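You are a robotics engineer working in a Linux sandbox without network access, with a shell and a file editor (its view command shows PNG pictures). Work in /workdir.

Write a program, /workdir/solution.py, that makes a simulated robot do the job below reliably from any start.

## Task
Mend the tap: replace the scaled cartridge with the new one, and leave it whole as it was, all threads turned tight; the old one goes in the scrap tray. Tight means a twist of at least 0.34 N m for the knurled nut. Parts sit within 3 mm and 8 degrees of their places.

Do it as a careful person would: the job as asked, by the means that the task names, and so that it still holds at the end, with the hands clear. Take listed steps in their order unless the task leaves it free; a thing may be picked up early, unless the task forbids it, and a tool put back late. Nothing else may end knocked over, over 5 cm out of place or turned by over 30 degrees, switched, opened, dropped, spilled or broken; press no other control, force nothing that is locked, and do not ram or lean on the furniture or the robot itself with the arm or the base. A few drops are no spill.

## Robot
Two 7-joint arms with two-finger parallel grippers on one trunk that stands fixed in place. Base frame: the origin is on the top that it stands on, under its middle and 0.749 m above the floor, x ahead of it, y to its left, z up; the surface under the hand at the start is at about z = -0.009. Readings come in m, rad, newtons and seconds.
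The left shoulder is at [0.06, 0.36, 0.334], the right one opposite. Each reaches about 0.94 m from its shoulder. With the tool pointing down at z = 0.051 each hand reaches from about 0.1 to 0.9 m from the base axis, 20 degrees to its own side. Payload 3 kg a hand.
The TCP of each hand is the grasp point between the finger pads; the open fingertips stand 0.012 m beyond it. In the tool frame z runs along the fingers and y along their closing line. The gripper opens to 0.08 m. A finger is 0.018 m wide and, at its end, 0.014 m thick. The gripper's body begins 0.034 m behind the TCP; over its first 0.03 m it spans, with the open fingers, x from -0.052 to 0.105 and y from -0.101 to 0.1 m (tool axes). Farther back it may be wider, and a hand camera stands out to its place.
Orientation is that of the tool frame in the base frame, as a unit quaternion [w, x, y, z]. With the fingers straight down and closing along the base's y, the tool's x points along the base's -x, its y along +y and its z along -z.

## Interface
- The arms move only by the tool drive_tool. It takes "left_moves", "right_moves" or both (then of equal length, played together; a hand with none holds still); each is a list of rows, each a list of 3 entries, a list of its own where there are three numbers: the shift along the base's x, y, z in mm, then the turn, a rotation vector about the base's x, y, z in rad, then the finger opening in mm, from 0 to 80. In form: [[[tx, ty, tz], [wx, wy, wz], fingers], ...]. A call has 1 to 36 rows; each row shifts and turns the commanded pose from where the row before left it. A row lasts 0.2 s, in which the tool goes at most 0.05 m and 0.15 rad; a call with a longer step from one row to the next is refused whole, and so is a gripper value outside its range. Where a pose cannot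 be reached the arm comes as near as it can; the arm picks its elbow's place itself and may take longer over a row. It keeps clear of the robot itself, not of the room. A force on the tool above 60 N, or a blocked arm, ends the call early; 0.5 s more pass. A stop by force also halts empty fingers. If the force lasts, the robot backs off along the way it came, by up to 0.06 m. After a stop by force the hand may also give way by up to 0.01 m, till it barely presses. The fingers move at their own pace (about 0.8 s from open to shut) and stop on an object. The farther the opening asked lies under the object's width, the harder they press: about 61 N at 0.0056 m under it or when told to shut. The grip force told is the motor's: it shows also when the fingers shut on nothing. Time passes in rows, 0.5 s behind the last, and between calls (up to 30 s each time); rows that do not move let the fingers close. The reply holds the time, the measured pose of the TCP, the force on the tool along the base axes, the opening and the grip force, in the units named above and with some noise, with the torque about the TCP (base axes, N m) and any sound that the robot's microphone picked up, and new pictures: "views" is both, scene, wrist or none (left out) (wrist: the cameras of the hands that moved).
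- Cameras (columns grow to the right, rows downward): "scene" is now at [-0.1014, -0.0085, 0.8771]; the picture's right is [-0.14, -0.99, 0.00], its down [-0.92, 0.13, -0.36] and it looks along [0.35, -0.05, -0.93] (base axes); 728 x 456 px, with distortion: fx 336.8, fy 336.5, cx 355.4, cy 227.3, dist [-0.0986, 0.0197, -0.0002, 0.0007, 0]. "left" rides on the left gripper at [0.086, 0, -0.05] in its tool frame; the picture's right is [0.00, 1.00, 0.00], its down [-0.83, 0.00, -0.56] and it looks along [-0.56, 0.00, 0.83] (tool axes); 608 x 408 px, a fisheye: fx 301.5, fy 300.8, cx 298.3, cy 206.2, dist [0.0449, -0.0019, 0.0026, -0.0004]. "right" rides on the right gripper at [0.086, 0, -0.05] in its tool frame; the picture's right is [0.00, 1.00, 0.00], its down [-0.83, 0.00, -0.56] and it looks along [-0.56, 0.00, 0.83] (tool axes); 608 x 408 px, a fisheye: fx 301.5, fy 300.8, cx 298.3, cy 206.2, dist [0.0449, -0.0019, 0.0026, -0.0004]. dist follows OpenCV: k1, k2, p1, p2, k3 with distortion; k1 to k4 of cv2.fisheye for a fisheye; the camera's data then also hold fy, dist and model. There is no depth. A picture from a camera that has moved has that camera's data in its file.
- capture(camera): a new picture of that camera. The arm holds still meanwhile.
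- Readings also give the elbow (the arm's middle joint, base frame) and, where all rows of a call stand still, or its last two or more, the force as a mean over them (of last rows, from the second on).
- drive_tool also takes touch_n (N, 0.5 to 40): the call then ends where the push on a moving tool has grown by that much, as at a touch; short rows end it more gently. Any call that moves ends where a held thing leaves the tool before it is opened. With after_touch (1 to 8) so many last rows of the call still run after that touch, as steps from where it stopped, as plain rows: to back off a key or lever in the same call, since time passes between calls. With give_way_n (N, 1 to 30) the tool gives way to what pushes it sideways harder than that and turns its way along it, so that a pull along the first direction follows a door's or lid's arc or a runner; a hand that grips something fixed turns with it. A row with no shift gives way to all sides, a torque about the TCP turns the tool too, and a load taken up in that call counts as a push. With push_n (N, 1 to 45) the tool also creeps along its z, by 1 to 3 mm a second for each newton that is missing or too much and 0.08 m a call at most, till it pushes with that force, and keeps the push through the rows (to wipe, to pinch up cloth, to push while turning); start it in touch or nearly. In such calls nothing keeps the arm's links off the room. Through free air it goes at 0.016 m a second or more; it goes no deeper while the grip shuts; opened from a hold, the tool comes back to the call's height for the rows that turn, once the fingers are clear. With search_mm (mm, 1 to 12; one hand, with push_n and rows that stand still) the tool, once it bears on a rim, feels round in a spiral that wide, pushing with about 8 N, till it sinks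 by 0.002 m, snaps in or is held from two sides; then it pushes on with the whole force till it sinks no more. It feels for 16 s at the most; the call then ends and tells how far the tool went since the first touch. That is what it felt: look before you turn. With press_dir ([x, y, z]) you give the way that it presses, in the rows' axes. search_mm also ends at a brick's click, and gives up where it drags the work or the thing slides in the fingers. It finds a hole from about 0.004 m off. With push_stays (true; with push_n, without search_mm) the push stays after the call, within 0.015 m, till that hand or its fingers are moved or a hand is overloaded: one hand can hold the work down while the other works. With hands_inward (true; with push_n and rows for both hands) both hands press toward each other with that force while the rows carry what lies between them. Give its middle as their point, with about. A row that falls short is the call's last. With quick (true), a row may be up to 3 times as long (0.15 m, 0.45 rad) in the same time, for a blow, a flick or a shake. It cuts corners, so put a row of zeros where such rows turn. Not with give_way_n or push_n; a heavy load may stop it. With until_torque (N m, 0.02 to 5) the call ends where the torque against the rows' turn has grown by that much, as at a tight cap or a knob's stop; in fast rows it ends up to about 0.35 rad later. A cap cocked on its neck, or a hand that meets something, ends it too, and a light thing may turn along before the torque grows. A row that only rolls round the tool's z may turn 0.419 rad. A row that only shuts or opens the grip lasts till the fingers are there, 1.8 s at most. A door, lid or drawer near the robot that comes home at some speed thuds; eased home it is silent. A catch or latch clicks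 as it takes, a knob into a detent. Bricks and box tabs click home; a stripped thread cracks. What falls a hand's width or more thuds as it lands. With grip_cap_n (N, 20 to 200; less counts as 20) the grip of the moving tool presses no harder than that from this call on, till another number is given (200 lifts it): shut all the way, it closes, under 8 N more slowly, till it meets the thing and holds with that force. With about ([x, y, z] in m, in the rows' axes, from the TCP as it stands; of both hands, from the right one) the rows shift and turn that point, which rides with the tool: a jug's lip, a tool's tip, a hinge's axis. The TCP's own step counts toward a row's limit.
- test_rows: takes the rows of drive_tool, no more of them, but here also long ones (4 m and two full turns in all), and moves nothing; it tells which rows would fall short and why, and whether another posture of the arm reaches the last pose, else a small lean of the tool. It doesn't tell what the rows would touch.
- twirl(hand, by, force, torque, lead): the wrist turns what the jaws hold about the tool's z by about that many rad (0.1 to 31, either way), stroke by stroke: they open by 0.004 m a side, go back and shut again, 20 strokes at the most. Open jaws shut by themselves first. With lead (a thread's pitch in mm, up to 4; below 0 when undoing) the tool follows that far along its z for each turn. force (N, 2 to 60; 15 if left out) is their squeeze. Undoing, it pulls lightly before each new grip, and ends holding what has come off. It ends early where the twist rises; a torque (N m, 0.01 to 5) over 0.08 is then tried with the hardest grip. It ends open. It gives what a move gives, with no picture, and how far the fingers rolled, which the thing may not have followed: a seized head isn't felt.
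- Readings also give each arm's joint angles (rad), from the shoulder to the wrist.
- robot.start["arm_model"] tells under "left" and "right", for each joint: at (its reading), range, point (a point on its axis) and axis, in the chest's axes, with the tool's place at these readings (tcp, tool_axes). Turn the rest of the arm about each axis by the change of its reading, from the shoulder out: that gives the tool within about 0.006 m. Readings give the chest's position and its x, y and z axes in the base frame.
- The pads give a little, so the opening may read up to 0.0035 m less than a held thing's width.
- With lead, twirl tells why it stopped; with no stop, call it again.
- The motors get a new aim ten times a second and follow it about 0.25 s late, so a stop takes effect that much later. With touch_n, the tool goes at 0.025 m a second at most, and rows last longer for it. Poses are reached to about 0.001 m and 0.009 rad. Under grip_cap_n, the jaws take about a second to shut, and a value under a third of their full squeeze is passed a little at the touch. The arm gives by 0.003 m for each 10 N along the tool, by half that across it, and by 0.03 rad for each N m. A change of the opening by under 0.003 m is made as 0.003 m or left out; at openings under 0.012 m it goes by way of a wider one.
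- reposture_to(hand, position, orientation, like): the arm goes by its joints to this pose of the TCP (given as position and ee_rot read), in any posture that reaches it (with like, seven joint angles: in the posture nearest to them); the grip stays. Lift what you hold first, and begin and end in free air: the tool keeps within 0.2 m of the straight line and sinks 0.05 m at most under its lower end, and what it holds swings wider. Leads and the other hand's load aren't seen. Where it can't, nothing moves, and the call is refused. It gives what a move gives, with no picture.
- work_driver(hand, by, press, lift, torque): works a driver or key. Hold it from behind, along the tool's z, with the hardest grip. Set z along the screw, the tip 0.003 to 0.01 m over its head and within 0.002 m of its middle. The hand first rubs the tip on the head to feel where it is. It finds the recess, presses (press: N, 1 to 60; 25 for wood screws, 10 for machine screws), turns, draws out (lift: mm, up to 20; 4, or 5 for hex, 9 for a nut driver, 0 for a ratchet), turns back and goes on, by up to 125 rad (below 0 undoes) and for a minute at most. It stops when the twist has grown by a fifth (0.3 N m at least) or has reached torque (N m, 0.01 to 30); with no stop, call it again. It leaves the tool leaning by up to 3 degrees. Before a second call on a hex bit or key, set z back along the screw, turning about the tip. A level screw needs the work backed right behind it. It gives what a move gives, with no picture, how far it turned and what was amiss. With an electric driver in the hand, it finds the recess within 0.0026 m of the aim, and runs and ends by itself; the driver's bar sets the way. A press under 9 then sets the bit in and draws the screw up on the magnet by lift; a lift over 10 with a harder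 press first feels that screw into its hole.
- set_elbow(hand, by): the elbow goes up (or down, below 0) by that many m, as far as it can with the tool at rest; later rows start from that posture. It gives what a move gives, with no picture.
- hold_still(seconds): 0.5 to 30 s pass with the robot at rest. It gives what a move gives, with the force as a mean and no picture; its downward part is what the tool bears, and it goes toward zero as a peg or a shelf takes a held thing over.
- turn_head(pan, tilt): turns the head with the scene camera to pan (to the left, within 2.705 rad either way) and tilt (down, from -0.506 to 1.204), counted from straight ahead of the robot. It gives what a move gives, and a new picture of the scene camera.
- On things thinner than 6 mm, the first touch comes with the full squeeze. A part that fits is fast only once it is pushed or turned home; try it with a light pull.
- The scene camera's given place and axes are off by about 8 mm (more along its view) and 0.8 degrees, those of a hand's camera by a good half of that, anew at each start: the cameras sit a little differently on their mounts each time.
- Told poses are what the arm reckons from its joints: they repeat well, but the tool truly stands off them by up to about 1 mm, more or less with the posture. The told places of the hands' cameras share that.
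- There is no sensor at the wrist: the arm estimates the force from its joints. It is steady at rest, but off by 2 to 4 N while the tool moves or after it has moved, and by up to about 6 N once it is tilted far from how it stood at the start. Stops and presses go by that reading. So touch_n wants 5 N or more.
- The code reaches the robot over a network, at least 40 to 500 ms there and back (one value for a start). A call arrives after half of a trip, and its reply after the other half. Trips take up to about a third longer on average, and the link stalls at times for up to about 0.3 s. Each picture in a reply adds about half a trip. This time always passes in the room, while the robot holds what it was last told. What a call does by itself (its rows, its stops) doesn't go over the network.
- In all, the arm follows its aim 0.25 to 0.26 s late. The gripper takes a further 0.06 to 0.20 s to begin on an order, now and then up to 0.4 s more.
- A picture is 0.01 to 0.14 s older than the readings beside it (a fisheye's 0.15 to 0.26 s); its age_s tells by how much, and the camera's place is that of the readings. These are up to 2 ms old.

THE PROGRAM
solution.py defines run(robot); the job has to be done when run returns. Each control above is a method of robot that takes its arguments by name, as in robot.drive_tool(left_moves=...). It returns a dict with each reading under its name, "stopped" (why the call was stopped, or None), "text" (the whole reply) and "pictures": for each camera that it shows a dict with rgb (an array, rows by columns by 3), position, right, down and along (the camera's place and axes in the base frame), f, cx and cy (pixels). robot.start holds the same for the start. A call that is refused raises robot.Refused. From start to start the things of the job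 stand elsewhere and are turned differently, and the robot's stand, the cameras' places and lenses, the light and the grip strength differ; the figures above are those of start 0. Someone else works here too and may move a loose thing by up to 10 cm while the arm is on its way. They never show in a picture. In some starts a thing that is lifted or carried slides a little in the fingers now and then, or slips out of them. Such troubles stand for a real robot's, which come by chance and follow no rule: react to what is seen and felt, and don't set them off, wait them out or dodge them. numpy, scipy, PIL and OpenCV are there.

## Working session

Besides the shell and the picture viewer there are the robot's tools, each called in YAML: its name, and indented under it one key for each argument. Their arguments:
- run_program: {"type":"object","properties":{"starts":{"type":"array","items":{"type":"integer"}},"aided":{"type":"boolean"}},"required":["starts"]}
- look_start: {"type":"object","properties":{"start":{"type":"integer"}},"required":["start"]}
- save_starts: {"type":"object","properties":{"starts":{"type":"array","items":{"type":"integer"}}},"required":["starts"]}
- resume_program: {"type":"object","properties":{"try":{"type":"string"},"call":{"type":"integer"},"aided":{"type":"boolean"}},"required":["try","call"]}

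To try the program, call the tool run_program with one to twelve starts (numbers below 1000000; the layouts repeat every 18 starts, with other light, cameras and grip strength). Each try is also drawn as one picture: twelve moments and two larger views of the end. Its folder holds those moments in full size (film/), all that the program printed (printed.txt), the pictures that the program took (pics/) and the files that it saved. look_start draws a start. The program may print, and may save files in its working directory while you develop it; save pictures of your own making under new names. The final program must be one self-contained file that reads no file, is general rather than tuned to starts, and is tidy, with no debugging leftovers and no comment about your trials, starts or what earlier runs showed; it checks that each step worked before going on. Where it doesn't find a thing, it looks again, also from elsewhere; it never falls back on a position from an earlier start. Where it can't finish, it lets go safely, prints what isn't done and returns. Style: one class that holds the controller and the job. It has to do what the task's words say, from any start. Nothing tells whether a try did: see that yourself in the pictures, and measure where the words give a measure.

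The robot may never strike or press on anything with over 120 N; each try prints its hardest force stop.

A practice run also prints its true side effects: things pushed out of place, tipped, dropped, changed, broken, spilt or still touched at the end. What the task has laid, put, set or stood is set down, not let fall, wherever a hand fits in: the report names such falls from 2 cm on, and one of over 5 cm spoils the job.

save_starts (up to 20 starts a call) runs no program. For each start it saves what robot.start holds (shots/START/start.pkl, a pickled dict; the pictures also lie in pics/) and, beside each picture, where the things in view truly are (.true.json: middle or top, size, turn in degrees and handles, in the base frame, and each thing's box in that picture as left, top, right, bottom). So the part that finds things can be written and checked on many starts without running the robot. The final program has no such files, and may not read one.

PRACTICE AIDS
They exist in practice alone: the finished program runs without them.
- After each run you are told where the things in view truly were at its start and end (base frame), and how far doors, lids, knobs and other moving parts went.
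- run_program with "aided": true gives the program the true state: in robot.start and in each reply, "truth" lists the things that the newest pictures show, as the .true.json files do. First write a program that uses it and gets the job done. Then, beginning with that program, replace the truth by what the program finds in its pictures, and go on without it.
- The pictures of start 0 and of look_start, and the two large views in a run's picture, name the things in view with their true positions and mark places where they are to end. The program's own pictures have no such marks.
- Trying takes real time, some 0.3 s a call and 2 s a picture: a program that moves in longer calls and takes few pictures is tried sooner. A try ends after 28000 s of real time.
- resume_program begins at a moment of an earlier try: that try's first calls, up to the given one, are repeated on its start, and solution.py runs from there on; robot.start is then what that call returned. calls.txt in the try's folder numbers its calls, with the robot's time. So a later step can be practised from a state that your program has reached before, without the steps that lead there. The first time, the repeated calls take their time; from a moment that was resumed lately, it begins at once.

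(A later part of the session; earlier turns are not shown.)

```bash
cd /workdir && sed -n 1,330p src/e_job.py
```

```text
# ---------------------------------------------------------------- the job

class TapMender:
    """Works with the right hand. A step that goes wrong raises RuntimeError and is tried again."""

    def __init__(self, robot):
        self.robot = robot
        self.reading = robot.start
        self.opening = 80.0
        self.mount = CAMERA_MOUNT
        self.sightings = []
        self.site = self.tray = self.leaflet = self.scene = self.room = None
        self.scale = 1.12
        self.parts = parts_at(self.scale)
        self.lever, self.dome, self.ring, self.nut, self.old, self.new = self.parts
        self.held = self.in_hand = None

    def work(self):
        steps = [("find and measure the tap", self.survey),
                 ("take the lever off", lambda: self.bring(self.lever, "table")),
                 ("take the dome cover off", lambda: self.bring(self.dome, "table")),
                 ("measure the open tap", self.measure_open_tap),
                 ("take the stop ring off", lambda: self.bring(self.ring, "table")),
                 ("take the knurled nut off", lambda: self.bring(self.nut, "table")),
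                 ("put the old cartridge in the scrap tray", lambda: self.bring(self.old, "tray")),
                 ("put the new cartridge in", lambda: self.bring(self.new, "tap")),
                 ("screw the knurled nut tight", lambda: self.bring(self.nut, "tap")),
                 ("put the stop ring on", lambda: self.bring(self.ring, "tap")),
                 ("press the dome cover on", lambda: self.bring(self.dome, "tap")),
                 ("put the lever on", lambda: self.bring(self.lever, "tap"))]
        try:
            while steps:
                steps[0][1]()
                print("Done:", steps.pop(0)[0])
        except (RuntimeError, self.robot.Refused) as trouble:
            print(f"Giving up: {trouble}. Not done:", "; ".join(name for name, _ in steps))
        try:
            self.withdraw()
        except (RuntimeError, self.robot.Refused) as trouble:
            print(f"Not done: take the hand clear ({trouble})")

    # ------------------------------------------------------------ moving

    def measured(self, hand="right"):
        w, x, y, z = self.reading[hand + "_ee_rot"]
        return pose(1000 * np.array(self.reading[hand + "_position"]), Rotation.from_quat([x, y, z, w]).as_rotvec())

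    def width(self):
        return 1000 * self.reading["right_gripper_width"]

    def drive(self, rows, **options):
        """Plays the rows and tells whether they ran to their end."""
        complete = True
        while rows and complete:
            self.reading = self.robot.drive_tool(right_moves=rows[:36], **options)
            self.opening, rows = rows[:36][-1][2], rows[36:]
            complete = not self.reading["stopped"] and "out of reach" not in self.reading["text"]
        if self.held:
            part = self.held
            part.pose = self.measured() @ self.in_hand
            if self.width() < 0.85 * part.width - 3:
                self.held, part.where = None, "lost"
                raise RuntimeError(f"the {part.name} slipped out of the fingers")
        return complete

    def move(self, target, step=35.0, **options):
        return self.drive(rows_of(line(self.measured(), target, step), self.opening), **options)

    def rise(self, height):
        if height > 0 and not self.move(raised(self.measured(), height), 12):
            raise RuntimeError("the hand was stopped on its way up")

    def set_fingers(self, opening, **options):
        self.drive(screw_rows(0, 0, opening), **options)

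    def lower(self, target, beyond=0.0, step=3.0):
        """Goes down till it touches, at most so far beyond the target; gives the height left over the target."""
        gap = np.inf
        for _ in range(3):
            self.move(raised(target, -beyond), step, touch_n=6)
            before, gap = gap, self.measured()[2, 3] - target[2, 3]
            if gap < 1.5 or gap > before - 0.5:
                break
        return gap

    def obstacles(self, without=()):
        """All that stands round the hand, as one shape in the base frame."""
        things = [(scaled(BOARD + BODY, self.scale), self.site), (TRAY, self.tray), (LEAFLET, self.leaflet)]
        things += [(part.shape, part.pose) for part in self.parts
                   if part.where not in ("hand", "lost") and not any(part is other for other in without)]
        return ROBOT + [solid for shape, place in things if place is not None for solid in placed(shape, place)]

    def is_clear(self, path, opening, margin, without=(), load=True):
        """Whether hand, wrist and load keep that far from everything, and the hand's body from the table."""
        shape, body = self.obstacles(without), skin(HAND, 14)
        tips = skin(fingers(opening) + (placed(self.held.shape, self.in_hand) if self.held and load else []))
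        for tool in path:
            wrist = wrist_of(tool)
            forearm = wrist + np.outer([0, 60, 120], unit((SHOULDER - wrist) * [1, 1, 0]) + 0.4 * UP)
            if (apply(tool, body)[:, 2].min() < self.site[2, 3] + 5
                    or distance(shape, apply(tool, np.r_[body, tips])).min() < margin
                    or distance(shape[len(ROBOT):], forearm).min() < 65):
                return False
        return True

    def can_follow(self, path):
        coarse = [path[index] for index in np.unique(np.linspace(0, len(path) - 1, 30).round().astype(int))]
        return "every row is in reach" in self.robot.test_rows(right_moves=rows_of(coarse, self.opening))["text"]

    def travel(self, target, opening=None, onward=()):
        """Goes to the target by a clear way, if there is one from which the arm also reaches the onward poses."""
        if not all(within_reach(tool) for tool in (target, *onward)):
            return False
        start, span = self.measured(), max(self.width(), opening or 0)
        hub = tool_pose(self.site[:3, 3] + 280 * UP, easy_heading(self.site[:3, 3]))
        lifts = sorted(itertools.product((0, 40, 90, 150, 220), repeat=2), key=sum)
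        for via in ([], [hub]):
            ways = ([raised(start, first), *via, raised(target, second)] for first, second in lifts)
            clear = (way for way in ways
                     if all(self.is_clear(line(a, b, 18)[1:], span, 13) for a, b in zip(way, way[1:] + [target])))
            for way in itertools.islice(clear, 2):
                path = path_through([start, *way, target])
                if self.can_follow([start] + path + path_through([target, *onward]) + [(target, *onward)[-1]]):
                    if not self.drive(rows_of(path, self.opening if opening is None else opening)):
                        raise RuntimeError("the arm was stopped on its way")
                    return True
        return False

    def park_left_arm(self):
        start = self.measured("left")
        stations = [start, tool_pose((350, 700, 450), 0.8), tool_pose((20, 820, 450), 1.6)]
        rows = rows_of(path_through(stations), 80)
        for index in range(0, len(rows), 36):
            self.reading = self.robot.drive_tool(left_moves=rows[index:index + 36])
        if self.measured("left")[1, 3] < 600:
            raise RuntimeError("the left arm did not get out of the way")

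    def withdraw(self):
        """Sets down what the hand still holds and takes the hand up, clear of everything."""
        if self.held:
            self.lift_clear()
            self.set_down(self.held, "table")
        self.set_fingers(80)
        self.rise(320 - self.measured()[2, 3])

    # ------------------------------------------------------------ looking

    def look(self):
        self.drive(screw_rows(0, 0, self.opening), views="wrist")
        view = view_of(self.reading["pictures"]["right"])
        view.tool = view.camera @ inverse(CAMERA_MOUNT)
        view.tool[:3, 3] = self.measured()[:3, 3]
        view.camera, view.opening = view.tool @ self.mount, self.width()
        view.usable[silhouette(view, placed(fingers(view.opening), view.tool), 2)] = 0
        return view

    def lookouts(self, near):
        """Views of the table from above, first round a point and then all over."""
        spots = sorted(itertools.product((260, 480), (-330, -80, 170)), key=lambda spot: np.hypot(*(spot - near[:2])))
        for spot, roll in itertools.product([near[:2], *spots], (-1.4, 0.9)):
            point = np.array([*spot, 330.0])
            if any(self.travel(tool_pose(point - drop * UP, easy_heading(point) + roll, -0.4), 80) for drop in (90, 0)):
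                yield self.look()

    def scene_views(self):
        """Views of the table by the head's camera, which turns for each further one."""
        yield view_of(self.robot.capture(camera="scene")["pictures"]["scene"])
        for pan, tilt in ((0, 1.1), (0.4, 1.0), (-0.4, 1.0)):
            self.reading = self.robot.turn_head(pan=pan, tilt=tilt)
            yield view_of(self.reading["pictures"]["scene"])

    def survey(self):
        """Finds the things roughly from the head, then measures the tap with the hand's camera."""
        self.park_left_arm()
        whole = BOARD + BODY + placed(DOME, pose((0, 0, 93.35))) + placed(LEVER, pose((0, 0, 140.2), (0, 0.04, 0)))
        for self.scene in self.scene_views():
            board, self.leaflet = find_board(table_map(self.scene, 15)), find_leaflet(table_map(self.scene, -5))
            if board is not None and self.leaflet is not None:
                break
        else:
            raise RuntimeError("the tap and its leaflet are not to be seen")
        places = [board @ pose((0, 0, -5), (0, 0, yaw)) @ pose((-10, 0, 0)) for yaw in np.radians(range(0, 360, 4))]
        _, rough = match(self.scene, scaled(whole, 1.04), places, [(40, 0, 0), (0, 40, 0)])
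        self.place_tap(rough, self.scale)
        self.measure_whole_tap(whole)
        seen, _ = fit_pose([self.scene], scaled(whole, self.scale), raised(rough, self.site[2, 3] - rough[2, 3]),
                           (8, 8, 0.1, 0.001, 0.001, 0.05))
        self.scene.camera = shifted(self.scene.camera, self.site[:3, 3] - seen[:3, 3])
        self.map_table()

    def place_tap(self, site, scale):
        self.site, self.scale = site, scale
        for part, sized in zip(self.parts, parts_at(scale)):
            part.shape, part.seat, part.width, part.height = sized.shape, sized.seat, sized.width, sized.height
            if part.where == "tap" and part is not self.new:
                part.pose = raised(site, part.seat)

    def views_of_tap(self, height, rolls):
        for roll in rolls:
            point = self.site[:3, 3] + (175 * self.scale + height) * UP
            if self.travel(tool_pose(point, easy_heading(point) + roll), 80):
                yield self.look()

    def refine_tap(self, reaches):
        self.mount, site, scale, support = calibrate(self.sightings, self.mount, self.site, self.scale, reaches)
        self.place_tap(site, scale)
        if support < 0.35:
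            raise RuntimeError("the tap's edges don't show where they should")

    def measure_whole_tap(self, whole):
        for view in self.views_of_tap(70, (-1.7, -0.8, 0.6)):
            places = [turned(self.site, (yaw + flip) * UP) for yaw in np.radians(range(-8, 9, 2)) for flip in (0, np.pi)]
            score, site, scale = max(((*match(view, scaled(whole, scale), places, [(32, 0, 0), (0, 32, 0)]), scale)
                                      for scale in np.arange(0.93, 1.18, 0.03)), key=lambda entry: entry[0])
            if score > 0.3:
                break
        else:
            raise RuntimeError("the hand's camera does not find the tap")
        self.place_tap(site, scale)
        for view in itertools.chain([view], self.views_of_tap(45, (-0.9, 0.3, 1.4))):
            self.sightings.append((view, whole))
            self.refine_tap((9, 5, 3, 2))

    def measure_open_tap(self):
        """Measures again, now that the matt parts show the tap's axis."""
        stack = [solid for part in (self.old, self.nut, self.ring) for solid in placed(part.shape, pose(part.seat * UP))]
        shape = BOARD + BODY + scaled(stack, 1 / self.scale)
        self.sightings += [(view, shape) for view in self.views_of_tap(18, (-1.6, 1.5))]
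        self.refine_tap((4, 2.5, 2))

    def map_table(self):
        """Notes where leaflet, tray and new cartridge stand, and how much room there is at each spot."""
        table = table_map(self.scene, self.site[2, 3])
        leaflet = find_leaflet(table)
        self.leaflet = raised(self.leaflet if leaflet is None else leaflet, self.site[2, 3])
        self.room = MAP_STEP * cv2.distanceTransform(cv2.medianBlur(table.bare.astype(np.uint8), 3), cv2.DIST_L2, 5)
        self.spot_tray(self.scene)
        self.new.where = "lost"
        self.spot(self.new, self.scene)

    def spot_tray(self, view):
        rough = find_tray(table_map(view, self.site[2, 3] + 20))
        if rough is None:
            return False
        rough = raised(rough, self.site[2, 3])
        places = [turned(rough, yaw * UP) for yaw in np.radians(range(0, 180, 4))]
        self.tray = None
        covers = self.obstacles()
        _, self.tray = max((match(view, scaled(TRAY_RIM, size), places, [(20, 0, 0), (0, 20, 0)], covers)
                            for size in (0.97, 1.03)), key=lambda entry: entry[0])
        return True

    def ground_at(self, point):
        """What lies under a point, and at what height."""
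        table = self.site[2, 3]
        if distance(placed(scaled(BOARD[:1], self.scale), self.site), np.array([*point[:2], table + 9])) < 0:
            return "board", table + BOARD[0].high[2] * self.scale
        if self.tray is not None and distance(placed(TRAY_RIM, self.tray), np.array([*point[:2], table + 9])) < 0:
            return "tray", table + 4
        return "table", table

    def sight(self, part, view):
        """Looks for a part close to where it is thought to be, and notes where it is."""
        covers = self.obstacles([part])
        if part.where == "tap":
            _, place = match(view, part.shape, [part.pose], [7 * UP], covers)
            spread = (0.4, 0.4, 2, 0.02, 0.02, 0.03)
        else:
            yaws = np.arange(0, part.period, 0.1) if part.period else [0]
            _, place = match(view, part.shape, [turned(part.pose, yaw * UP) for yaw in yaws],
                             [(16, 0, 0), (0, 16, 0)], covers)
            spread = (3, 3, 0.3, 0.003, 0.003, 0.1 if part.period else 0.001)
        place, support = fit_pose([view], part.shape, place, spread, covers)
        if support > 0.33:
            part.pose = place
        return support > 0.33

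    def spot(self, part, view):
        """Looks for a lost part all over a view, and notes where it seems to be."""
        height = self.site[2, 3] + 15
        table, covers = table_map(view, height), self.obstacles([part])
        known = sample(silhouette(view, covers, 2).astype(np.float32), pixels_of(view, MAP + height * UP)) > 0.5
        likeness = np.exp(-((table.red - part.colour[0]) ** 2 + (table.warmth - part.colour[1]) ** 2) / 0.3 ** 2)
        odd = cv2.GaussianBlur((likeness * (table.seen & ~table.bare) * (1 - 0.85 * known)).astype(np.float32), (0, 0), 3)
        point = MAP.reshape(-1, 3)[odd.argmax()]
        if odd.max() < 0.1:
            return False
        where, ground = self.ground_at(point)
        yaws = np.arange(0, part.period, 0.2) if part.period else [0]
        _, part.pose = match(view, part.shape, [pose(point + ground * UP, yaw * UP) for yaw in yaws],
                             [(20, 0, 0), (0, 20, 0)], covers)
        part.where = where
        return True

    def search(self, part):
        near = (self.site if part.pose is None else part.pose)[:3, 3]
        if not any(self.spot(part, view) for view in self.lookouts(near)):
            raise RuntimeError(f"the {part.name} is not to be seen")

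    def check_grip(self):
        """Measures how the held part lies in the fingers now."""
        part, view = self.held, self.look()
        tool = view.tool
        start = tool @ self.in_hand
        places = [turned(start, angle * tool[:3, 1], tool[:3, 3]) for angle in np.radians(range(-24, 25, 3))]
        _, other = match(view, part.shape, places, [9 * tool[:3, 0], 9 * tool[:3, 2]])
        spread = (2, 0.3, 2, 0.005, 0.05, 0.03 if part is self.lever else 0.001)
        (kept, support), (slid, rival) = (fit_pose([view], part.shape, place, spread, frame=tool) for place in (start, other))
        self.in_hand = inverse(tool) @ (slid if rival > support + 0.25 else start)

    # ------------------------------------------------------------ handling

    def bring(self, part, goal):
        """Takes a part from wherever it is to the table, the tray or its seat in the tap."""
        misses = 0
        for _ in range(12):
            try:
                if not self.held:
                    misses = 0
                    self.pick(part, goal)
                self.lift_clear()
                misses += 1
                if misses > 4 or not any(True for _ in self.places(part, goal, self.in_hand)):
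                    self.set_down(part, "table")
                elif goal == "tap":
                    self.insert(part)
                else:
                    self.set_down(part, goal)
                if part.where == goal:
                    return
```

```bash
cd /workdir && sed -n 331,700p src/e_job.py
```

```text
            except RuntimeError as trouble:
                print(f"Trying again: {trouble}")
        raise RuntimeError(f"the {part.name} could not be brought to the {goal}")

    def lowest_grip(self):
        """The height under which the palm would meet the cartridge's stem."""
        return self.site[2, 3] + STEM_TOP * self.scale - PALM + 1.2

    def grips(self, part):
        """Poses of the tool that would hold the part where it is, the best first."""
        options = []
        for (rank, spin), pitch in itertools.product(enumerate(part.spins), (0, 0.35, -0.35, 0.55, -0.55, 0.75, -0.75)):
            dip = FINGERTIP * (np.cos(pitch) - 1) + 9 * abs(np.sin(pitch))
            tool = part.pose @ tool_pose((0, 0, part.height + dip), spin, pitch)
            if part.where == "tap":
                tool = tool_pose((*self.site[:2, 3], max(tool[2, 3], self.lowest_grip())), heading_of(tool), pitch)
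            if within_reach(tool) and (part.where != "tap" or part is self.old or not pitch):
                cost = 8 * abs(pitch) + abs(roll_of(tool) + 0.3) + (0.6 * rank if part is self.lever else 0)
                options.append((cost, tool))
        return [tool for _, tool in sorted(options, key=lambda option: option[0])]

    def gap_for(self, part):
        return min(part.width + 24, 80)

    def go_above(self, part, goal):
        """Takes the open hand over a part and gives the pose in which to grip it, if possible one that suits the goal."""
        stack = [other for other in self.parts if other.where == part.where == "tap"] or [part]
        grips = self.grips(part)
        suited = (grip for grip in grips if any(True for _ in self.places(part, goal, inverse(grip) @ part.pose)))
        for grip in itertools.chain(suited, grips):
            above = raised(grip, 62)
            if self.is_clear(line(grip, above, 15), self.gap_for(part), 4, stack):
                here = self.measured()
                if apart(here, above) < 6 and np.linalg.norm(turn_between(here, above)) < 0.12:
                    return grip, True
                if self.travel(above, self.gap_for(part), [grip]):
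                    return grip, False
        raise RuntimeError(f"the hand can't get at the {part.name}")

    def approach(self, part, goal):
        """Brings the hand over a part till a fresh picture shows it right below."""
        seen = False
        for _ in range(8):
            if part.where == "lost":
                self.search(part)
            grip, there = self.go_above(part, goal)
            if seen and there:
                return grip
            seen = self.sight(part, self.look())
            if not seen:
                part.where = "lost"
        raise RuntimeError(f"the {part.name} is not where it seemed to be")

    def pick(self, part, goal):
        grip = self.approach(part, goal)
        self.move(raised(grip, 48))
        if self.lower(grip, step=5) > 3:
            self.rise(50)
            raise RuntimeError(f"the hand met something on its way down to the {part.name}")
        self.set_fingers(0, grip_cap_n=part.squeeze)
        if not -5 < self.width() - part.width < 3:
            self.set_fingers(self.gap_for(part))
            self.rise(50)
            raise RuntimeError(f"the fingers missed the {part.name}")
        place = part.pose
        if part is self.nut and part.where == "tap":
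            place = self.unscrew()
        self.held, self.in_hand, part.where = part, inverse(self.measured()) @ place, "hand"

    def lift_clear(self):
        """Lifts the held part off its ground, or over the top of the tap if it is on or in that."""
        foot = apply(self.measured() @ self.in_hand, skin(self.held.shape))
        level = self.ground_at(foot.mean(0))[1] + 30
        if np.hypot(*(foot.mean(0) - self.site[:3, 3])[:2]) < 50:
            has_stem = "tap" in (self.old.where, self.new.where)
            level = self.site[2, 3] + (STEM_TOP if has_stem else BODY[1].z1) * self.scale + 18
        self.rise(level - foot[:, 2].min())
        return level

    def let_go(self, where):
        """Opens the fingers and sees that the part stays behind."""
        part, self.held = self.held, None
        part.where = where
        if where != "tap":
            part.pose = pose((*part.pose[:2, 3], self.ground_at(part.pose[:3, 3])[1]), yaw_of(part.pose) * UP)
        self.set_fingers(self.gap_for(part))
        self.rise(14)
        seen = self.sight(part, self.look())
        self.rise(48)
        if not seen and not self.sight(part, self.look()):
            part.where = "lost"
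            raise RuntimeError(f"the {part.name} is not where it was let go")

    def free_spots(self):
        """Points of the table where a part can wait, the handiest first."""
        points, room = MAP[::4, ::4].reshape(-1, 3) + self.site[2, 3] * UP, self.room[::4, ::4].ravel()
        room = np.minimum(room + 10, distance(self.obstacles(), points + 5 * UP))
        reach, left = (np.hypot(*(points - SHOULDER * [1, side, 1])[:, :2].T) for side in (1, -1))
        usable = (room > 50) & (reach > 365) & (reach < 690) & (left > 280) & (points[:, 0] > 170) & (points[:, 0] < 580)
        cost = np.linalg.norm(points - self.site[:3, 3], axis=1) - 3 * np.minimum(room, 80)
        spots = []
        for point in points[usable][np.argsort(cost[usable])]:
            if all(np.linalg.norm(point - other) > 40 for other in spots):
                spots.append(point)
        return spots[:25]

    def places(self, part, goal, in_hand):
        """Poses at the goal in which the hand could leave the part from this grip, the best first."""
        def roll(place):
            return abs(roll_of(place @ inverse(in_hand)) + 0.3)

        if goal == "tap":
            seats = [self.site @ pose(part.seat * UP, yaw * UP) for yaw in np.radians(part.seatings)]
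            options = sorted((seat for seat in seats if roll(seat) < 2.2), key=roll) if in_hand[2, 2] < -0.97 else []
        else:
            spots = self.free_spots() if goal == "table" else apply(self.tray, TRAY_SPOTS)
            options = (place for spot in spots
                       for place in sorted((pose(spot, yaw * UP) for yaw in np.radians(range(0, 360, 20))), key=roll))
        for place in options:
            tool = place @ inverse(in_hand)
            margin, without = (4, self.parts) if goal == "tap" else (10, [part])
            if within_reach(tool) and within_reach(raised(tool, 62)) and self.is_clear(
                    line(tool, raised(tool, 62), 20), self.gap_for(part), margin, without, False):
                yield place

    def carry_over(self, goal, height):
        """Takes the held part that high over a place at the goal; gives the pose it is to stand in."""
        for place in self.places(self.held, goal, self.in_hand):
            tool = place @ inverse(self.in_hand)
            if self.travel(raised(tool, height), onward=[tool]):
                return place
        raise RuntimeError(f"the hand can't bring the {self.held.name} to the {goal} in this grip")

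    def set_down(self, part, where):
        place = self.carry_over(where, 45)
        self.check_grip()
        tool = place @ inverse(self.in_hand)
        self.move(raised(tool, 12), 12)
        if self.lower(tool, beyond=8, step=1.5) > 6:
            raise RuntimeError(f"something is in the way under the {part.name}")
        self.let_go(where)

    def insert(self, part):
        """Takes the held part over the tap and feels it down into its seat."""
        has_stem = "tap" in (self.old.where, self.new.where)
        lift = (STEM_TOP if has_stem else BODY[1].z1) * self.scale + 18 - part.seat
        seat = turned(self.carry_over("tap", lift), next(part.twists) * UP)
        self.check_grip()
        landing = THREAD_LENGTH * self.scale if part is self.nut else 0
        tool = raised(seat, landing) @ inverse(self.in_hand)
        self.move(raised(tool, lift - landing - 12))
        gap = self.lower(tool, beyond=3)
        for _ in range(3):
            self.drive(screw_rows(0, 0, 0) * 3, push_n=part.push, search_mm=4, press_dir=[0, 0, -1])
            before, gap = gap, self.measured()[2, 3] - tool[2, 3]
            if gap < 2 or gap > before - 1:
                break
        if gap > 3:
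            raise RuntimeError(f"the {part.name} stopped {gap:.0f} mm over its seat")
        if part is self.nut:
            self.tighten()
        self.let_go("tap")
        if part.pose[2, 3] > seat[2, 3] + 1.5:
            raise RuntimeError(f"the {part.name} is not down in its seat")

    # ------------------------------------------------------------ the nut

    def stroke(self):
        """The headings between which the hand can turn the nut without meeting anything."""
        point = np.array([*self.site[:2, 3], self.lowest_grip()])
        headings = easy_heading(point) + np.linspace(-1.75, 1.75, 15)
        clear = [self.is_clear([tool_pose(point, heading)], 70, 8, self.parts, False) for heading in headings]
        runs = [[heading for heading, _ in run] for free, run in itertools.groupby(zip(headings, clear), lambda e: e[1]) if free]
        widest = max(runs, key=len, default=[])
        if len(widest) < 3:
            raise RuntimeError("there is no room to turn the nut")
        return widest[0], widest[-1]

    def regrip_nut(self, heading, height):
        """Lets the nut go, turns the hand to the heading and grips again; gives the torque read with open fingers."""
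        gap = self.nut.width + 11
        tool = self.measured()
        grip = tool_pose((*self.site[:2, 3], self.lowest_grip() + height), heading)
        self.drive(screw_rows(0, 0, gap) + screw_rows(roll_of(grip) - roll_of(tool), grip[2, 3] - tool[2, 3] + 1, gap))
        self.move(grip)
        idle = self.reading["right_wrist_torque"][2]
        self.set_fingers(0, grip_cap_n=self.nut.squeeze)
        if abs(self.width() - self.nut.width) > 3:
            raise RuntimeError("the fingers missed the nut")
        return idle

    def unscrew(self):
        """Turns the nut back, stroke by stroke, till it follows a light pull; gives its pose."""
        first, last = self.stroke()
        lead = THREAD_PITCH * (last - first) / (2 * np.pi)
        for _ in range(int(2.5 * THREAD_LENGTH / lead)):
            self.regrip_nut(first, 0)
            self.drive(screw_rows(last - first, lead, 0, 0.3))
            before = self.measured()[2, 3]
            self.drive(screw_rows(0, 3.5, 0))
            risen = self.measured()[2, 3] - before
            if risen > 2.5:
                return raised(self.site, self.nut.seat + THREAD_LENGTH * self.scale + risen)
            self.drive(screw_rows(0, -3.5, 0))
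        self.set_fingers(self.gap_for(self.nut))
        raise RuntimeError("the nut does not come off")

    def tighten(self):
        """Turns the nut down, stroke by stroke, till it bears well over the twist asked for."""
        nut, self.held = self.held, None
        nut.where, nut.pose = "tap", raised(self.site, nut.seat)
        last, first = self.stroke()
        lead = THREAD_PITCH * (first - last) / (2 * np.pi)
        for count in range(int(2.5 * THREAD_LENGTH / lead)):
            idle = self.regrip_nut(first, max(THREAD_LENGTH - count * lead, lead))
            rows = screw_rows(0, -1, 0) + screw_rows(last - first, -lead, 0, 0.12)
            if self.drive(rows, until_torque=0.55):
                self.drive(screw_rows(0, 1, 0))
                continue
            torques = []
            while len(torques) < 7 and max(torques, default=0) < 0.8:
                self.drive(screw_rows(-0.05, 0, 0))
                torques.append(self.reading["right_wrist_torque"][2] - idle)
            if max(torques) > 0.55:
                print(f"The nut bears {max(torques):.2f} N m")
                self.held, self.in_hand = nut, inverse(self.measured()) @ nut.pose
                return
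        self.set_fingers(self.gap_for(nut))
        raise RuntimeError("the nut does not get tight")


def run(robot):
    TapMender(robot).work()
```

View /workdir/start0/pics/000_scene.png

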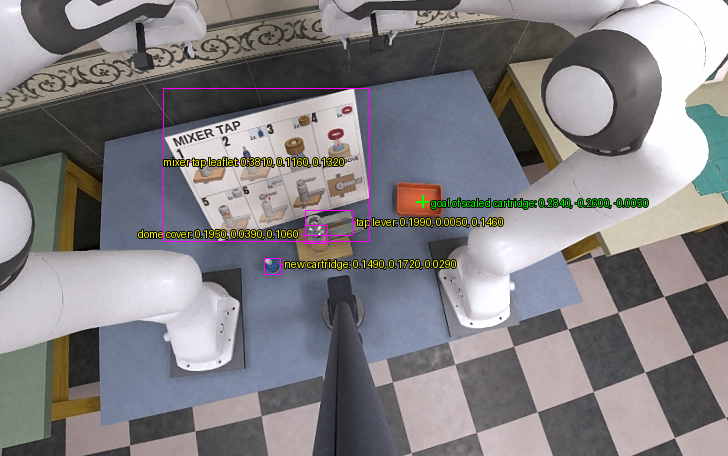

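```bash
cd /workdir && ls runs | tail -40; cat dev/slides.py dev/ed.py; ls runs/019_start4 | head -20; cat runs/019_start4/log.txt | cut -c1-190 | head -150
```

```text
003_start1
004_start1
005_start1
006_start1
007_start1
008_start1
009_start1
010_start1
011_start1
012_start1
013_start1
014_start1
015_start1
016_start1
017_start1
018_start1
018_start2
019_start0
019_start13
019_start14
019_start17
019_start3
019_start4
019_start5
019_start6
019_start7
019_start8
020_start6
021_start6
022_start6
exec(open('dev/lib.py').read())
N={'lever': 'tap lever', 'stop ring': 'scald stop ring', 'old cartridge': 'scaled cartridge'}
for run in sorted(glob.glob('runs/'+sys.argv[1])):
    ref=None; pos={}
    for f in files(run[5:]):
        d=pickle.load(open(f,'rb'))
        if d['tool'] is None: continue
        for k,t in d['truth'].items():
            c=np.array(t.get('centre') or t.get('top'))*1000
            if k in pos and k!=N.get(d['part'],d['part']) and np.linalg.norm(c-pos[k])>6 or k in pos and 'approach' in d['who'] and np.linalg.norm(c-pos[k])>6: print(run,f[-8:],'MOVED',k,c-pos[k],d['part'],d['who'][-3:],t.get('tilt'))
            pos[k]=c
        t=d['truth'].get(N.get(d['part'],d['part']))
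        if not t: continue
        rel=apply(inverse(d['tool']),np.array(t['centre'])*1000)
        if d['who'][-1]=='bring' or d['who'][-2:]==['bring','look'] or d['who'][-1]=='pick': ref=rel,t['tilt']
        elif 'check_grip' in d['who'] and ref and (np.linalg.norm(rel-ref[0])>1.5 or t['tilt']>3): print(run,f[-8:],'SLIDE',d['part'],rel-ref[0],ref[1],t['tilt'])
def sub(f,a,b,n=1):
    f='/workdir/'+f; s=open(f).read(); assert s.count(a)==n,(f,a,s.count(a)); open(f,'w').write(s.replace(a,b))
def swap(f,name,new):
    """replace a def (module level or method) by name"""
    import ast
    f='/workdir/'+f; s=open(f).read(); L=s.split('\n'); n=[x for x in ast.walk(ast.parse(s)) if isinstance(x,ast.FunctionDef) and x.name==name]; assert len(n)==1,(name,len(n))
    L[n[0].lineno-1:n[0].end_lineno+(0 if new.strip() else 1)]=new.strip('\n').split('\n') if new.strip() else []; open(f,'w').write('\n'.join(L))
cal.pk
calls.txt
film
film.png
fits.pkl
index.pk
log.txt
pics
printed.txt
solution.py
v000.pkl
v001.pkl
v002.pkl
v003.pkl
v004.pkl
v005.pkl
v006.pkl
v007.pkl
v008.pkl
v009.pkl
   4.7 survey>park_left_arm [519.0, -6.0, 365.9] h-0.1 l0.2 F[0.9, 0.1, -0.6] Tz0.07 w80.0 
   match v0 ? 0.56 [250.0, 147.6, -5.0, -82.0, 0.0]
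  12.7 survey>measure_whole_tap>views_of_tap>travel [249.5, 147.7, 259.6] h17.1 l0.2 F[1.3, -0.6, -1.0] Tz0.11 w80.0 ([0.829, 0.072, 0.389, 2.185, -0.038, 0.892, 0.942], [])
  13.5 survey>measure_whole_tap>views_of_tap>look [250.0, 148.0, 260.4] h17.1 l0.2 F[1.1, -0.9, 0.8] Tz0.08 w80.0 
   match v1 ? 0.39 [252.7, 161.0, -5.0, -82.0, 0.0]
   match v1 ? 0.41 [250.0, 158.3, -5.0, -80.0, 0.0]
   match v1 ? 0.54 [247.4, 155.6, -5.0, -82.0, 0.0]
   match v1 ? 0.60 [247.4, 155.6, -5.0, -82.0, 0.0]
   match v1 ? 0.44 [247.4, 153.0, -5.0, -82.0, 0.0]
   match v1 ? 0.34 [247.4, 153.0, -5.0, -82.0, 0.0]
   match v1 ? 0.28 [250.0, 150.3, -5.0, -84.0, 0.0]
   match v1 ? 0.26 [255.4, 147.6, -5.0, -82.0, 0.0]
   match v1 ? 0.27 [255.4, 147.6, -5.0, -82.0, 0.0]
   CAL mount [-1.27 -2.82  0.93] [-0.2  -0.2  -0.08] site [250.18 151.81  -5.17 -82.04] scale 1.0140 support 0.56
  23.4 survey>measure_whole_tap>views_of_tap>travel [250.0, 151.8, 217.1] h63.3 l0.1 F[-1.0, -1.4, 0.3] Tz0.04 w80.0 ([0.785, 0.157, 0.435, 2.204, -0.093, 0.798, 0.175], [])
  24.2 survey>measure_whole_tap>views_of_tap>look [250.1, 151.8, 217.4] h63.1 l0.1 F[-0.9, -1.3, 0.1] Tz0.04 w80.0 
   CAL mount [-1.36 -3.11  0.85] [-0.14 -0.13 -0.23] site [250.21 151.63  -6.26 -81.93] scale 1.0170 support 0.55
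  27.3 survey>measure_whole_tap>views_of_tap>travel [250.4, 151.6, 216.4] h131.6 l0.3 F[1.0, -1.6, 0.2] Tz0.05 w80.0 ([0.679, 0.169, 0.545, 2.204, -0.129, 0.798, -0.991], [])
  28.1 survey>measure_whole_tap>views_of_tap>look [250.4, 151.7, 216.5] h131.7 l0.3 F[1.2, -1.6, 0.3] Tz0.05 w80.0 
   CAL mount [-1.33 -3.86  1.07] [-0.24  0.18 -0.39] site [250.08 151.86  -5.5  -81.81] scale 1.0146 support 0.56
  31.1 survey>measure_whole_tap>views_of_tap>travel [250.2, 151.9, 217.2] h-165.1 l0.4 F[0.0, -1.0, -0.4] Tz-0.11 w80.0 ([0.562, 0.18, 0.661, 2.204, -0.147, 0.801, -2.084], [])
  31.9 survey>measure_whole_tap>views_of_tap>look [249.9, 151.9, 217.1] h-165.3 l0.4 F[0.2, -0.7, -0.7] Tz-0.10 w80.0 
   CAL mount [-1.43 -3.89  0.99] [-0.17  0.21 -0.39] site [250.08 152.19  -7.12 -81.54] scale 1.0204 support 0.56
   fit v0 ? 0.62 [248.7, 144.5, -7.1, -82.0, 0.0] 
   match v0 ? 0.76 [171.0, -80.0, -7.1, 66.0, 0.0]
   match v0 ? 0.73 [171.0, -80.0, -7.1, 66.0, 0.0]
   match v0 new cartridge 0.50 [93.0, 173.0, -7.1, 114.6, 0.0]
Done: find and measure the tap
  39.9 pick>approach>go_above>travel [250.1, 151.2, 213.8] h98.2 l0.2 F[0.2, -0.6, 1.6] Tz0.02 w67.0 ([0.716, 0.166, 0.506, 2.211, -0.112, 0.785, -0.421], [])
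  40.8 pick>approach>look [250.2, 151.2, 213.6] h98.4 l0.2 F[0.0, -0.8, 1.5] Tz0.02 w67.0 
   match v5 lever 0.55 [250.1, 152.2, 134.8, -81.5, 0.0]
   fit v5 lever 0.64 [249.8, 152.2, 135.0, -81.2, 2.1] ('TRUE', [0.255, 0.117, 0.151], 0.131, -82.0, 2)
  42.1 pick>move [249.8, 152.5, 198.5] h98.9 l0.4 F[0.7, 0.1, 0.9] Tz0.05 w67.0 
  44.7 pick>lower>move [249.9, 152.7, 151.2] h98.9 l0.2 F[1.1, 0.4, 0.5] Tz0.11 w67.0 
  46.4 pick>set_fingers [249.8, 152.7, 151.1] h98.9 l0.2 F[0.8, 0.3, 0.5] Tz0.10 w43.2 
  47.3 look [249.8, 152.7, 151.1] h98.9 l0.2 F[0.7, 0.4, 0.3] Tz0.11 w43.2 
  48.7 lift_clear>rise>move [249.3, 151.8, 190.5] h98.9 l0.2 F[0.0, -1.7, -1.4] Tz-0.18 w43.2 
  53.0 set_down>carry_over>travel [349.2, 265.0, 53.9] h40.1 l1.8 F[0.7, -0.2, 0.2] Tz0.07 w43.2 ([0.962, 0.829, 0.206, 1.578, -0.208, 0.789, 0.553], [])
  53.9 set_down>check_grip>look [349.1, 264.9, 54.0] h40.1 l2.0 F[0.6, -0.1, 0.3] Tz0.06 w43.2 
   match v7 lever 0.57 [348.3, 264.2, 39.8, -140.0, 3.0]
   fit v7 lever 0.47 [348.0, 263.4, 39.5, -140.5, 1.7] ('TRUE', [0.321, 0.242, 0.055], 0.037, -140.0, 1)
   fit v7 lever 0.49 [348.6, 264.1, 39.6, -140.2, 3.1] ('TRUE', [0.321, 0.242, 0.055], 0.037, -140.0, 1)
   GRIP lever moved [ 0. -0. -0.] turned [ 0.  0. -0.]
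  55.3 set_down>move [348.9, 266.0, 21.0] h40.1 l1.7 F[0.0, -2.1, 0.2] Tz0.18 w43.2 
  58.5 set_down>lower>move [349.0, 265.1, 9.0] h40.1 l2.0 F[1.1, -2.3, 1.0] Tz0.08 w43.2 ['stopped in row 13 : the force on the tool changed by as much as was asked']
  59.5 set_down>let_go>set_fingers [349.4, 264.1, 9.0] h40.1 l2.0 F[0.5, -1.9, -0.2] Tz0.06 w67.2 
  60.5 set_down>let_go>rise>move [348.7, 264.4, 22.7] h40.1 l2.0 F[0.3, -1.8, 0.5] Tz-0.03 w67.2 
  61.3 set_down>let_go>look [348.4, 264.6, 23.2] h40.1 l2.0 F[0.7, -1.4, 1.2] Tz-0.14 w67.2 
   match v8 lever 0.61 [348.2, 264.3, -7.1, -140.0, 0.0]
   fit v8 lever 0.58 [348.5, 264.1, -6.8, -140.1, 0.1] ('TRUE', [0.321, 0.242, 0.01], -0.008, -141.0, 0)
  64.7 set_down>let_go>rise>move [348.9, 264.3, 70.6] h40.1 l2.0 F[0.1, -2.1, 0.6] Tz0.04 w67.2 
Done: take the lever off
  68.4 pick>approach>go_above>travel [249.3, 152.5, 184.7] h98.2 l0.3 F[0.1, -2.1, 1.1] Tz0.10 w76.2 ([0.73, 0.227, 0.49, 2.224, -0.169, 0.723, -0.377], [])
  69.2 pick>approach>look [249.4, 152.4, 185.0] h98.2 l0.3 F[0.1, -2.3, 1.2] Tz0.09 w76.2 
   match v9 dome cover 0.60 [250.1, 152.2, 86.7, -81.5, 0.0]
   fit v9 dome cover 0.66 [250.0, 152.4, 86.7, -81.5, 0.3] ('TRUE', [0.25, 0.151, 0.11], 0.087, -82.0, 0)
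  70.4 pick>move [250.6, 151.7, 170.9] h98.8 l0.2 F[0.2, -0.5, 0.4] Tz0.12 w76.2 
  73.0 pick>lower>move [249.3, 152.2, 123.7] h98.2 l0.2 F[0.2, -0.7, 1.7] Tz0.11 w76.2 
  75.2 pick>set_fingers [249.6, 152.3, 123.4] h98.2 l0.2 F[1.2, -0.9, 1.2] Tz0.13 w52.4 
  76.2 look [249.6, 152.3, 123.4] h98.2 l0.2 F[1.2, -0.7, 1.1] Tz0.13 w52.4 
  78.6 lift_clear>rise>move [249.3, 151.9, 210.8] h98.3 l0.1 F[1.0, -2.1, -0.4] Tz-0.01 w52.4 ['heard: pop']
  81.7 set_down>carry_over>travel [427.6, 71.9, 73.5] h79.9 l0.3 F[0.5, -1.5, 0.9] Tz0.06 w52.4 ([0.579, 0.504, 0.272, 2.138, -0.264, 0.534, -0.347], [])
  82.5 set_down>check_grip>look [427.3, 71.8, 73.9] h80.0 l0.4 F[0.6, -0.8, 0.9] Tz0.04 w52.4 
   match v11 dome cover 0.58 [427.6, 70.5, 38.2, -99.7, 0.2]
   fit v11 dome cover 0.65 [427.5, 70.7, 38.2, -99.7, 0.3] ('TRUE', [0.427, 0.071, 0.06], 0.037, -100.0, 0)
   fit v11 dome cover 0.65 [427.5, 70.7, 38.2, -99.7, 0.3] ('TRUE', [0.427, 0.071, 0.06], 0.037, -100.0, 0)
   GRIP dome cover moved [-0. -0.  0.] turned [-0. -0.  0.]
  83.9 set_down>move [427.5, 73.0, 41.8] h79.4 l0.2 F[0.9, -2.1, 1.1] Tz0.10 w52.4 
  86.8 set_down>lower>move [427.9, 71.9, 29.3] h79.4 l0.8 F[0.7, -2.4, -0.3] Tz0.12 w52.4 ['stopped in row 11 : the force on the tool changed by as much as was asked']
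  88.0 set_down>let_go>set_fingers [427.9, 71.9, 29.2] h79.4 l0.8 F[0.9, -2.4, -0.6] Tz0.13 w76.4 
  89.0 set_down>let_go>rise>move [428.6, 72.3, 42.9] h79.4 l0.7 F[1.4, -1.6, 0.1] Tz-0.06 w76.4 
  89.8 set_down>let_go>look [427.5, 71.9, 42.8] h79.4 l0.8 F[-0.4, -1.0, -0.1] Tz-0.09 w76.4 
   match v12 dome cover 0.46 [428.0, 70.4, -7.1, -100.3, 0.0]
   fit v12 dome cover 0.57 [427.6, 70.6, -7.0, -100.3, 0.0] ('TRUE', [0.427, 0.07, 0.015], -0.008, -100.0, 0)
  91.6 set_down>let_go>rise>move [428.3, 71.5, 91.5] h79.8 l0.7 F[1.0, -1.8, 0.3] Tz-0.12 w76.4 
Done: take the dome cover off
  94.5 measure_open_tap>views_of_tap>travel [248.9, 152.2, 189.0] h23.0 l0.1 F[0.0, -0.6, -0.2] Tz-0.03 w80.0 ([0.883, 0.204, 0.337, 2.222, -0.105, 0.73, 0.89], [])
  95.3 measure_open_tap>views_of_tap>look [249.2, 152.2, 189.3] h23.0 l0.2 F[0.0, -0.1, 0.0] Tz-0.01 w80.0 
 100.6 measure_open_tap>views_of_tap>travel [249.4, 152.3, 189.0] h-159.3 l0.2 F[1.5, -1.5, 1.1] Tz-0.01 w80.0 ([0.492, 0.26, 0.731, 2.215, -0.262, 0.75, -2.103], [])
 101.5 measure_open_tap>views_of_tap>look [249.2, 152.4, 189.0] h-159.5 l0.3 F[1.6, -1.4, 0.7] Tz0.00 w80.0 
   CAL mount [-1.48 -3.33  0.82] [-0.07  0.03 -0.2 ] site [249.99 151.95  -8.08 -81.75] scale 1.0229 support 0.58
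Done: measure the open tap
 106.0 pick>approach>go_above>travel [251.1, 151.8, 193.0] h98.0 l0.2 F[2.0, -1.3, 0.9] Tz-0.07 w58.4 ([0.705, 0.213, 0.513, 2.22, -0.157, 0.737, -0.386], [])
 106.8 pick>approach>look [250.9, 151.8, 192.8] h98.2 l0.3 F[1.7, -1.1, 0.8] Tz-0.04 w58.4 
   match v15 stop ring 0.66 [250.0, 151.9, 116.2, -81.7, 0.0]
   fit v15 stop ring 0.64 [249.7, 151.7, 116.5, -81.7, 0.6] ('TRUE', [0.25, 0.151, 0.121], 0.117, -82.0, 0)
 107.9 pick>move [249.6, 151.9, 178.0] h98.2 l0.2 F[-1.1, -1.3, 0.1] Tz0.17 w58.4 
 110.5 pick>lower>move [250.0, 152.5, 129.6] h98.2 l0.3 F[-0.8, -0.9, 1.1] Tz0.06 w58.4 
 112.8 pick>set_fingers [249.9, 152.6, 130.0] h98.2 l0.3 F[-0.6, -1.0, 0.7] Tz0.09 w32.8 
 113.6 look [249.9, 152.6, 130.0] h98.2 l0.3 F[-0.7, -1.0, 0.7] Tz0.10 w32.8 
 115.3 lift_clear>rise>move [249.8, 152.1, 186.9] h98.2 l0.3 F[0.8, -1.0, -0.3] Tz-0.12 w32.8 
 118.4 set_down>carry_over>travel [331.8, -38.8, 49.3] h80.0 l0.9 F[-1.1, -0.1, 0.1] Tz0.01 w32.8 ([0.574, 0.302, 0.237, 2.62, -0.267, 0.253, -0.339], [])
 119.2 set_down>check_grip>look [331.9, -38.4, 49.8] h80.2 l0.8 F[-1.1, 0.1, 0.2] Tz0.02 w32.8 
   match v17 stop ring 0.62 [332.1, -34.5, 28.2, -99.6, 18.0]
   fit v17 stop ring 0.39 [331.9, -35.9, 34.7, -99.8, 2.7] ('TRUE', [0.331, -0.04, 0.041], 0.037, -100.0, 1)
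   fit v17 stop ring 0.40 [332.3, -33.3, 26.5, -99.6, 16.5] ('TRUE', [0.331, -0.04, 0.041], 0.037, -100.0, 1)
   GRIP stop ring moved [ 0. -0. -0.] turned [0. 0. 0.]
 120.7 set_down>move [332.5, -39.5, 17.1] h79.7 l1.0 F[-0.2, -0.9, -0.1] Tz0.05 w32.8 
 123.5 set_down>lower>move [332.7, -39.7, 5.7] h79.7 l1.0 F[0.3, -1.2, -0.6] Tz0.03 w32.8 ['stopped in row 11 : the force on the tool changed by as much as was asked']
 124.8 set_down>let_go>set_fingers [332.8, -39.7, 5.8] h79.7 l0.8 F[0.9, -1.6, 0.6] Tz0.04 w58.0 
 125.8 set_down>let_go>rise>move [332.8, -39.8, 19.6] h79.7 l0.9 F[-0.2, -1.4, -1.1] Tz-0.04 w58.0 
 126.6 set_down>let_go>look [332.9, -39.7, 19.5] h79.7 l1.0 F[-0.1, -1.5, -1.0] Tz-0.04 w58.0 
   match v18 stop ring 0.65 [333.0, -39.6, -8.1, -100.2, 0.0]
   fit v18 stop ring 0.48 [332.6, -39.3, -7.9, -100.2, 0.1] ('TRUE', [0.332, -0.041, -0.003], -0.008, -100.0, 0)
 128.4 set_down>let_go>rise>move [332.7, -40.1, 67.6] h79.7 l0.8 F[0.6, -1.8, -0.7] Tz0.01 w58.0 
Done: take the stop ring off
 130.7 pick>approach>go_above>travel [250.0, 152.3, 184.3] h98.6 l0.5 F[0.3, -2.1, -1.2] Tz0.00 w72.0 ([0.705, 0.234, 0.513, 2.217, -0.169, 0.733, -0.387], [])
 131.5 pick>approach>look [249.9, 152.3, 184.4] h98.6 l0.2 F[0.4, -1.7, -1.3] Tz0.00 w72.0 
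   match v19 knurled nut 0.62 [250.0, 151.9, 89.6, -81.7, 0.0]
   fit v19 knurled nut 0.60 [249.8, 151.9, 88.2, -81.7, 0.3] ('TRUE', [0.25, 0.151, 0.103], 0.089, -82.0, 0)
 132.7 pick>move [250.3, 151.8, 169.7] h98.1 l0.2 F[-1.1, -2.2, 1.1] Tz0.03 w72.0 
 135.3 pick>lower>move [250.6, 152.0, 122.4] h98.1 l0.5 F[-0.6, -2.1, 0.5] Tz0.06 w72.0 
 137.2 pick>set_fingers [249.9, 151.8, 122.3] h98.2 l0.4 F[-4.2, -3.5, 2.6] Tz0.01 w46.4 
 139.9 pick>unscrew>regrip_nut [250.7, 151.9, 123.3] h14.1 l0.4 F[0.1, -1.8, 1.0] Tz-0.15 w58.4 
 140.7 pick>unscrew>regrip_nut>move [249.7, 151.7, 122.4] h14.6 l0.2 F[-0.3, -1.7, 0.9] Tz-0.05 w58.4 
 142.3 pick>unscrew>regrip_nut>set_fingers [249.8, 151.5, 122.5] h14.6 l0.3 F[-0.6, -3.3, 2.3] Tz0.10 w47.2 
 145.3 pick>unscrew [249.7, 151.3, 123.0] h-144.7 l0.4 F[0.2, -3.7, 0.2] Tz0.01 w47.2 
 146.1 pick>unscrew [249.8, 151.3, 123.0] h-144.7 l0.4 F[0.5, 2.8, -10.7] Tz0.06 w47.2 
 146.9 pick>unscrew [249.8, 151.3, 123.0] h-144.7 l0.3 F[1.3, -5.6, 0.3] Tz0.17 w47.2 
 149.7 pick>unscrew>regrip_nut [249.3, 152.2, 123.4] h13.9 l0.3 F[-0.7, -2.7, -0.6] Tz-0.07 w58.0 
 150.6 pick>unscrew>regrip_nut>move [250.4, 151.4, 121.9] h14.8 l0.3 F[0.3, -1.6, 0.5] Tz0.00 w58.0 
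 152.3 pick>unscrew>regrip_nut>set_fingers [250.5, 151.6, 121.8] h14.8 l0.3 F[0.9, -1.8, 0.8] Tz0.03 w47.6 
 155.4 pick>unscrew [249.2, 150.9, 122.7] h-144.4 l0.3 F[-0.5, -1.1, -2.7] Tz0.02 w47.6 
 156.2 pick>unscrew [249.2, 150.9, 122.7] h-144.5 l0.3 F[-2.2, 0.8, -10.3] Tz0.02 w47.6 
 157.0 pick>unscrew [249.2, 150.9, 122.7] h-144.6 l0.3 F[-3.9, 0.5, -4.8] Tz0.12 w47.6 
 160.7 pick>unscrew>regrip_nut [250.4, 151.6, 124.4] h13.7 l0.2 F[0.4, -1.0, -1.1] Tz0.03 w58.4 
 161.5 pick>unscrew>regrip_nut>move [250.1, 151.8, 121.6] h15.1 l0.1 F[-0.1, -2.4, -0.5] Tz0.01 w58.4 
 163.0 pick>unscrew>regrip_nut>set_fingers [250.1, 151.6, 121.8] h15.1 l0.1 F[-0.3, 0.0, 0.7] Tz0.10 w47.2 
 166.0 pick>unscrew [249.2, 150.8, 122.4] h-144.3 l0.3 F[-1.6, -4.0, -1.0] Tz0.10 w47.2 
 166.9 pick>unscrew [249.2, 150.8, 122.4] h-144.4 l0.3 F[-1.6, -2.5, -9.3] Tz0.15 w47.2 
 167.7 pick>unscrew [249.2, 150.8, 122.4] h-144.4 l0.3 F[-2.5, -5.4, -1.6] Tz0.10 w47.2 
 171.3 pick>unscrew>regrip_nut [249.8, 152.4, 124.6] h13.9 l0.1 F[-0.4, -2.0, 1.3] Tz-0.04 w58.2 
 172.2 pick>unscrew>regrip_nut>move [249.8, 150.6, 122.1] h14.8 l0.1 F[0.2, 0.0, 0.6] Tz0.00 w58.2 
 173.7 pick>unscrew>regrip_nut>set_fingers [249.9, 151.2, 122.2] h14.9 l0.1 F[-1.2, -0.3, 0.3] Tz0.10 w47.4 
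 176.7 pick>unscrew [249.6, 151.2, 122.7] h-144.8 l0.3 F[-1.1, -1.9, -0.1] Tz0.07 w47.4 
 177.6 pick>unscrew [249.6, 151.2, 122.7] h-144.8 l0.3 F[1.0, 1.7, -8.8] Tz0.09 w47.4 
 178.4 pick>unscrew [249.6, 151.2, 122.7] h-144.8 l0.3 F[0.2, -1.5, -0.9] Tz0.08 w47.4 
 181.4 pick>unscrew>regrip_nut [250.6, 151.6, 123.7] h14.0 l0.0 F[-0.6, -0.7, -0.1] Tz0.03 w58.4 
 182.3 pick>unscrew>regrip_nut>move [249.4, 151.5, 122.5] h14.5 l0.0 F[-0.1, 0.3, 1.2] Tz0.07 w58.4 
 183.8 pick>unscrew>regrip_nut>set_fingers [249.5, 151.4, 122.6] h15.1 l0.1 F[0.9, -0.8, -0.7] Tz0.10 w47.6 
 186.8 pick>unscrew [249.9, 151.6, 123.1] h-144.6 l0.2 F[0.0, -2.0, 0.4] Tz0.03 w47.6 
 187.7 pick>unscrew [249.9, 151.6, 123.1] h-144.7 l0.3 F[1.5, 2.0, -10.2] Tz0.05 w47.6 
 188.6 pick>unscrew [249.8, 151.6, 123.1] h-144.8 l0.2 F[0.2, -2.0, -0.2] Tz0.01 w47.6 
 191.6 pick>unscrew>regrip_nut [249.6, 151.9, 123.0] h14.0 l0.2 F[0.6, -0.9, -0.7] Tz0.14 w58.6 
 192.4 pick>unscrew>regrip_nut>move [249.7, 151.8, 122.9] h14.6 l0.2 F[0.3, -1.2, -0.6] Tz0.02 w58.6 
 194.2 pick>unscrew>regrip_nut>set_fingers [250.0, 151.6, 122.9] h14.9 l0.3 F[1.3, -0.5, -0.5] Tz-0.01 w47.2 
 197.2 pick>unscrew [249.6, 151.3, 123.5] h-144.5 l0.6 F[-1.0, 0.4, -0.1] Tz-0.02 w47.2 
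 198.0 pick>unscrew [249.6, 151.3, 123.6] h-144.4 l0.4 F[1.5, 3.5, -11.9] Tz0.13 w47.2 
 198.8 pick>unscrew [249.6, 151.4, 123.5] h-144.4 l0.3 F[1.0, -4.7, -0.9] Tz0.01 w47.2 
 201.6 pick>unscrew>regrip_nut [249.8, 151.8, 123.9] h14.0 l0.3 F[0.2, -1.0, 1.0] Tz-0.04 w58.2 
```

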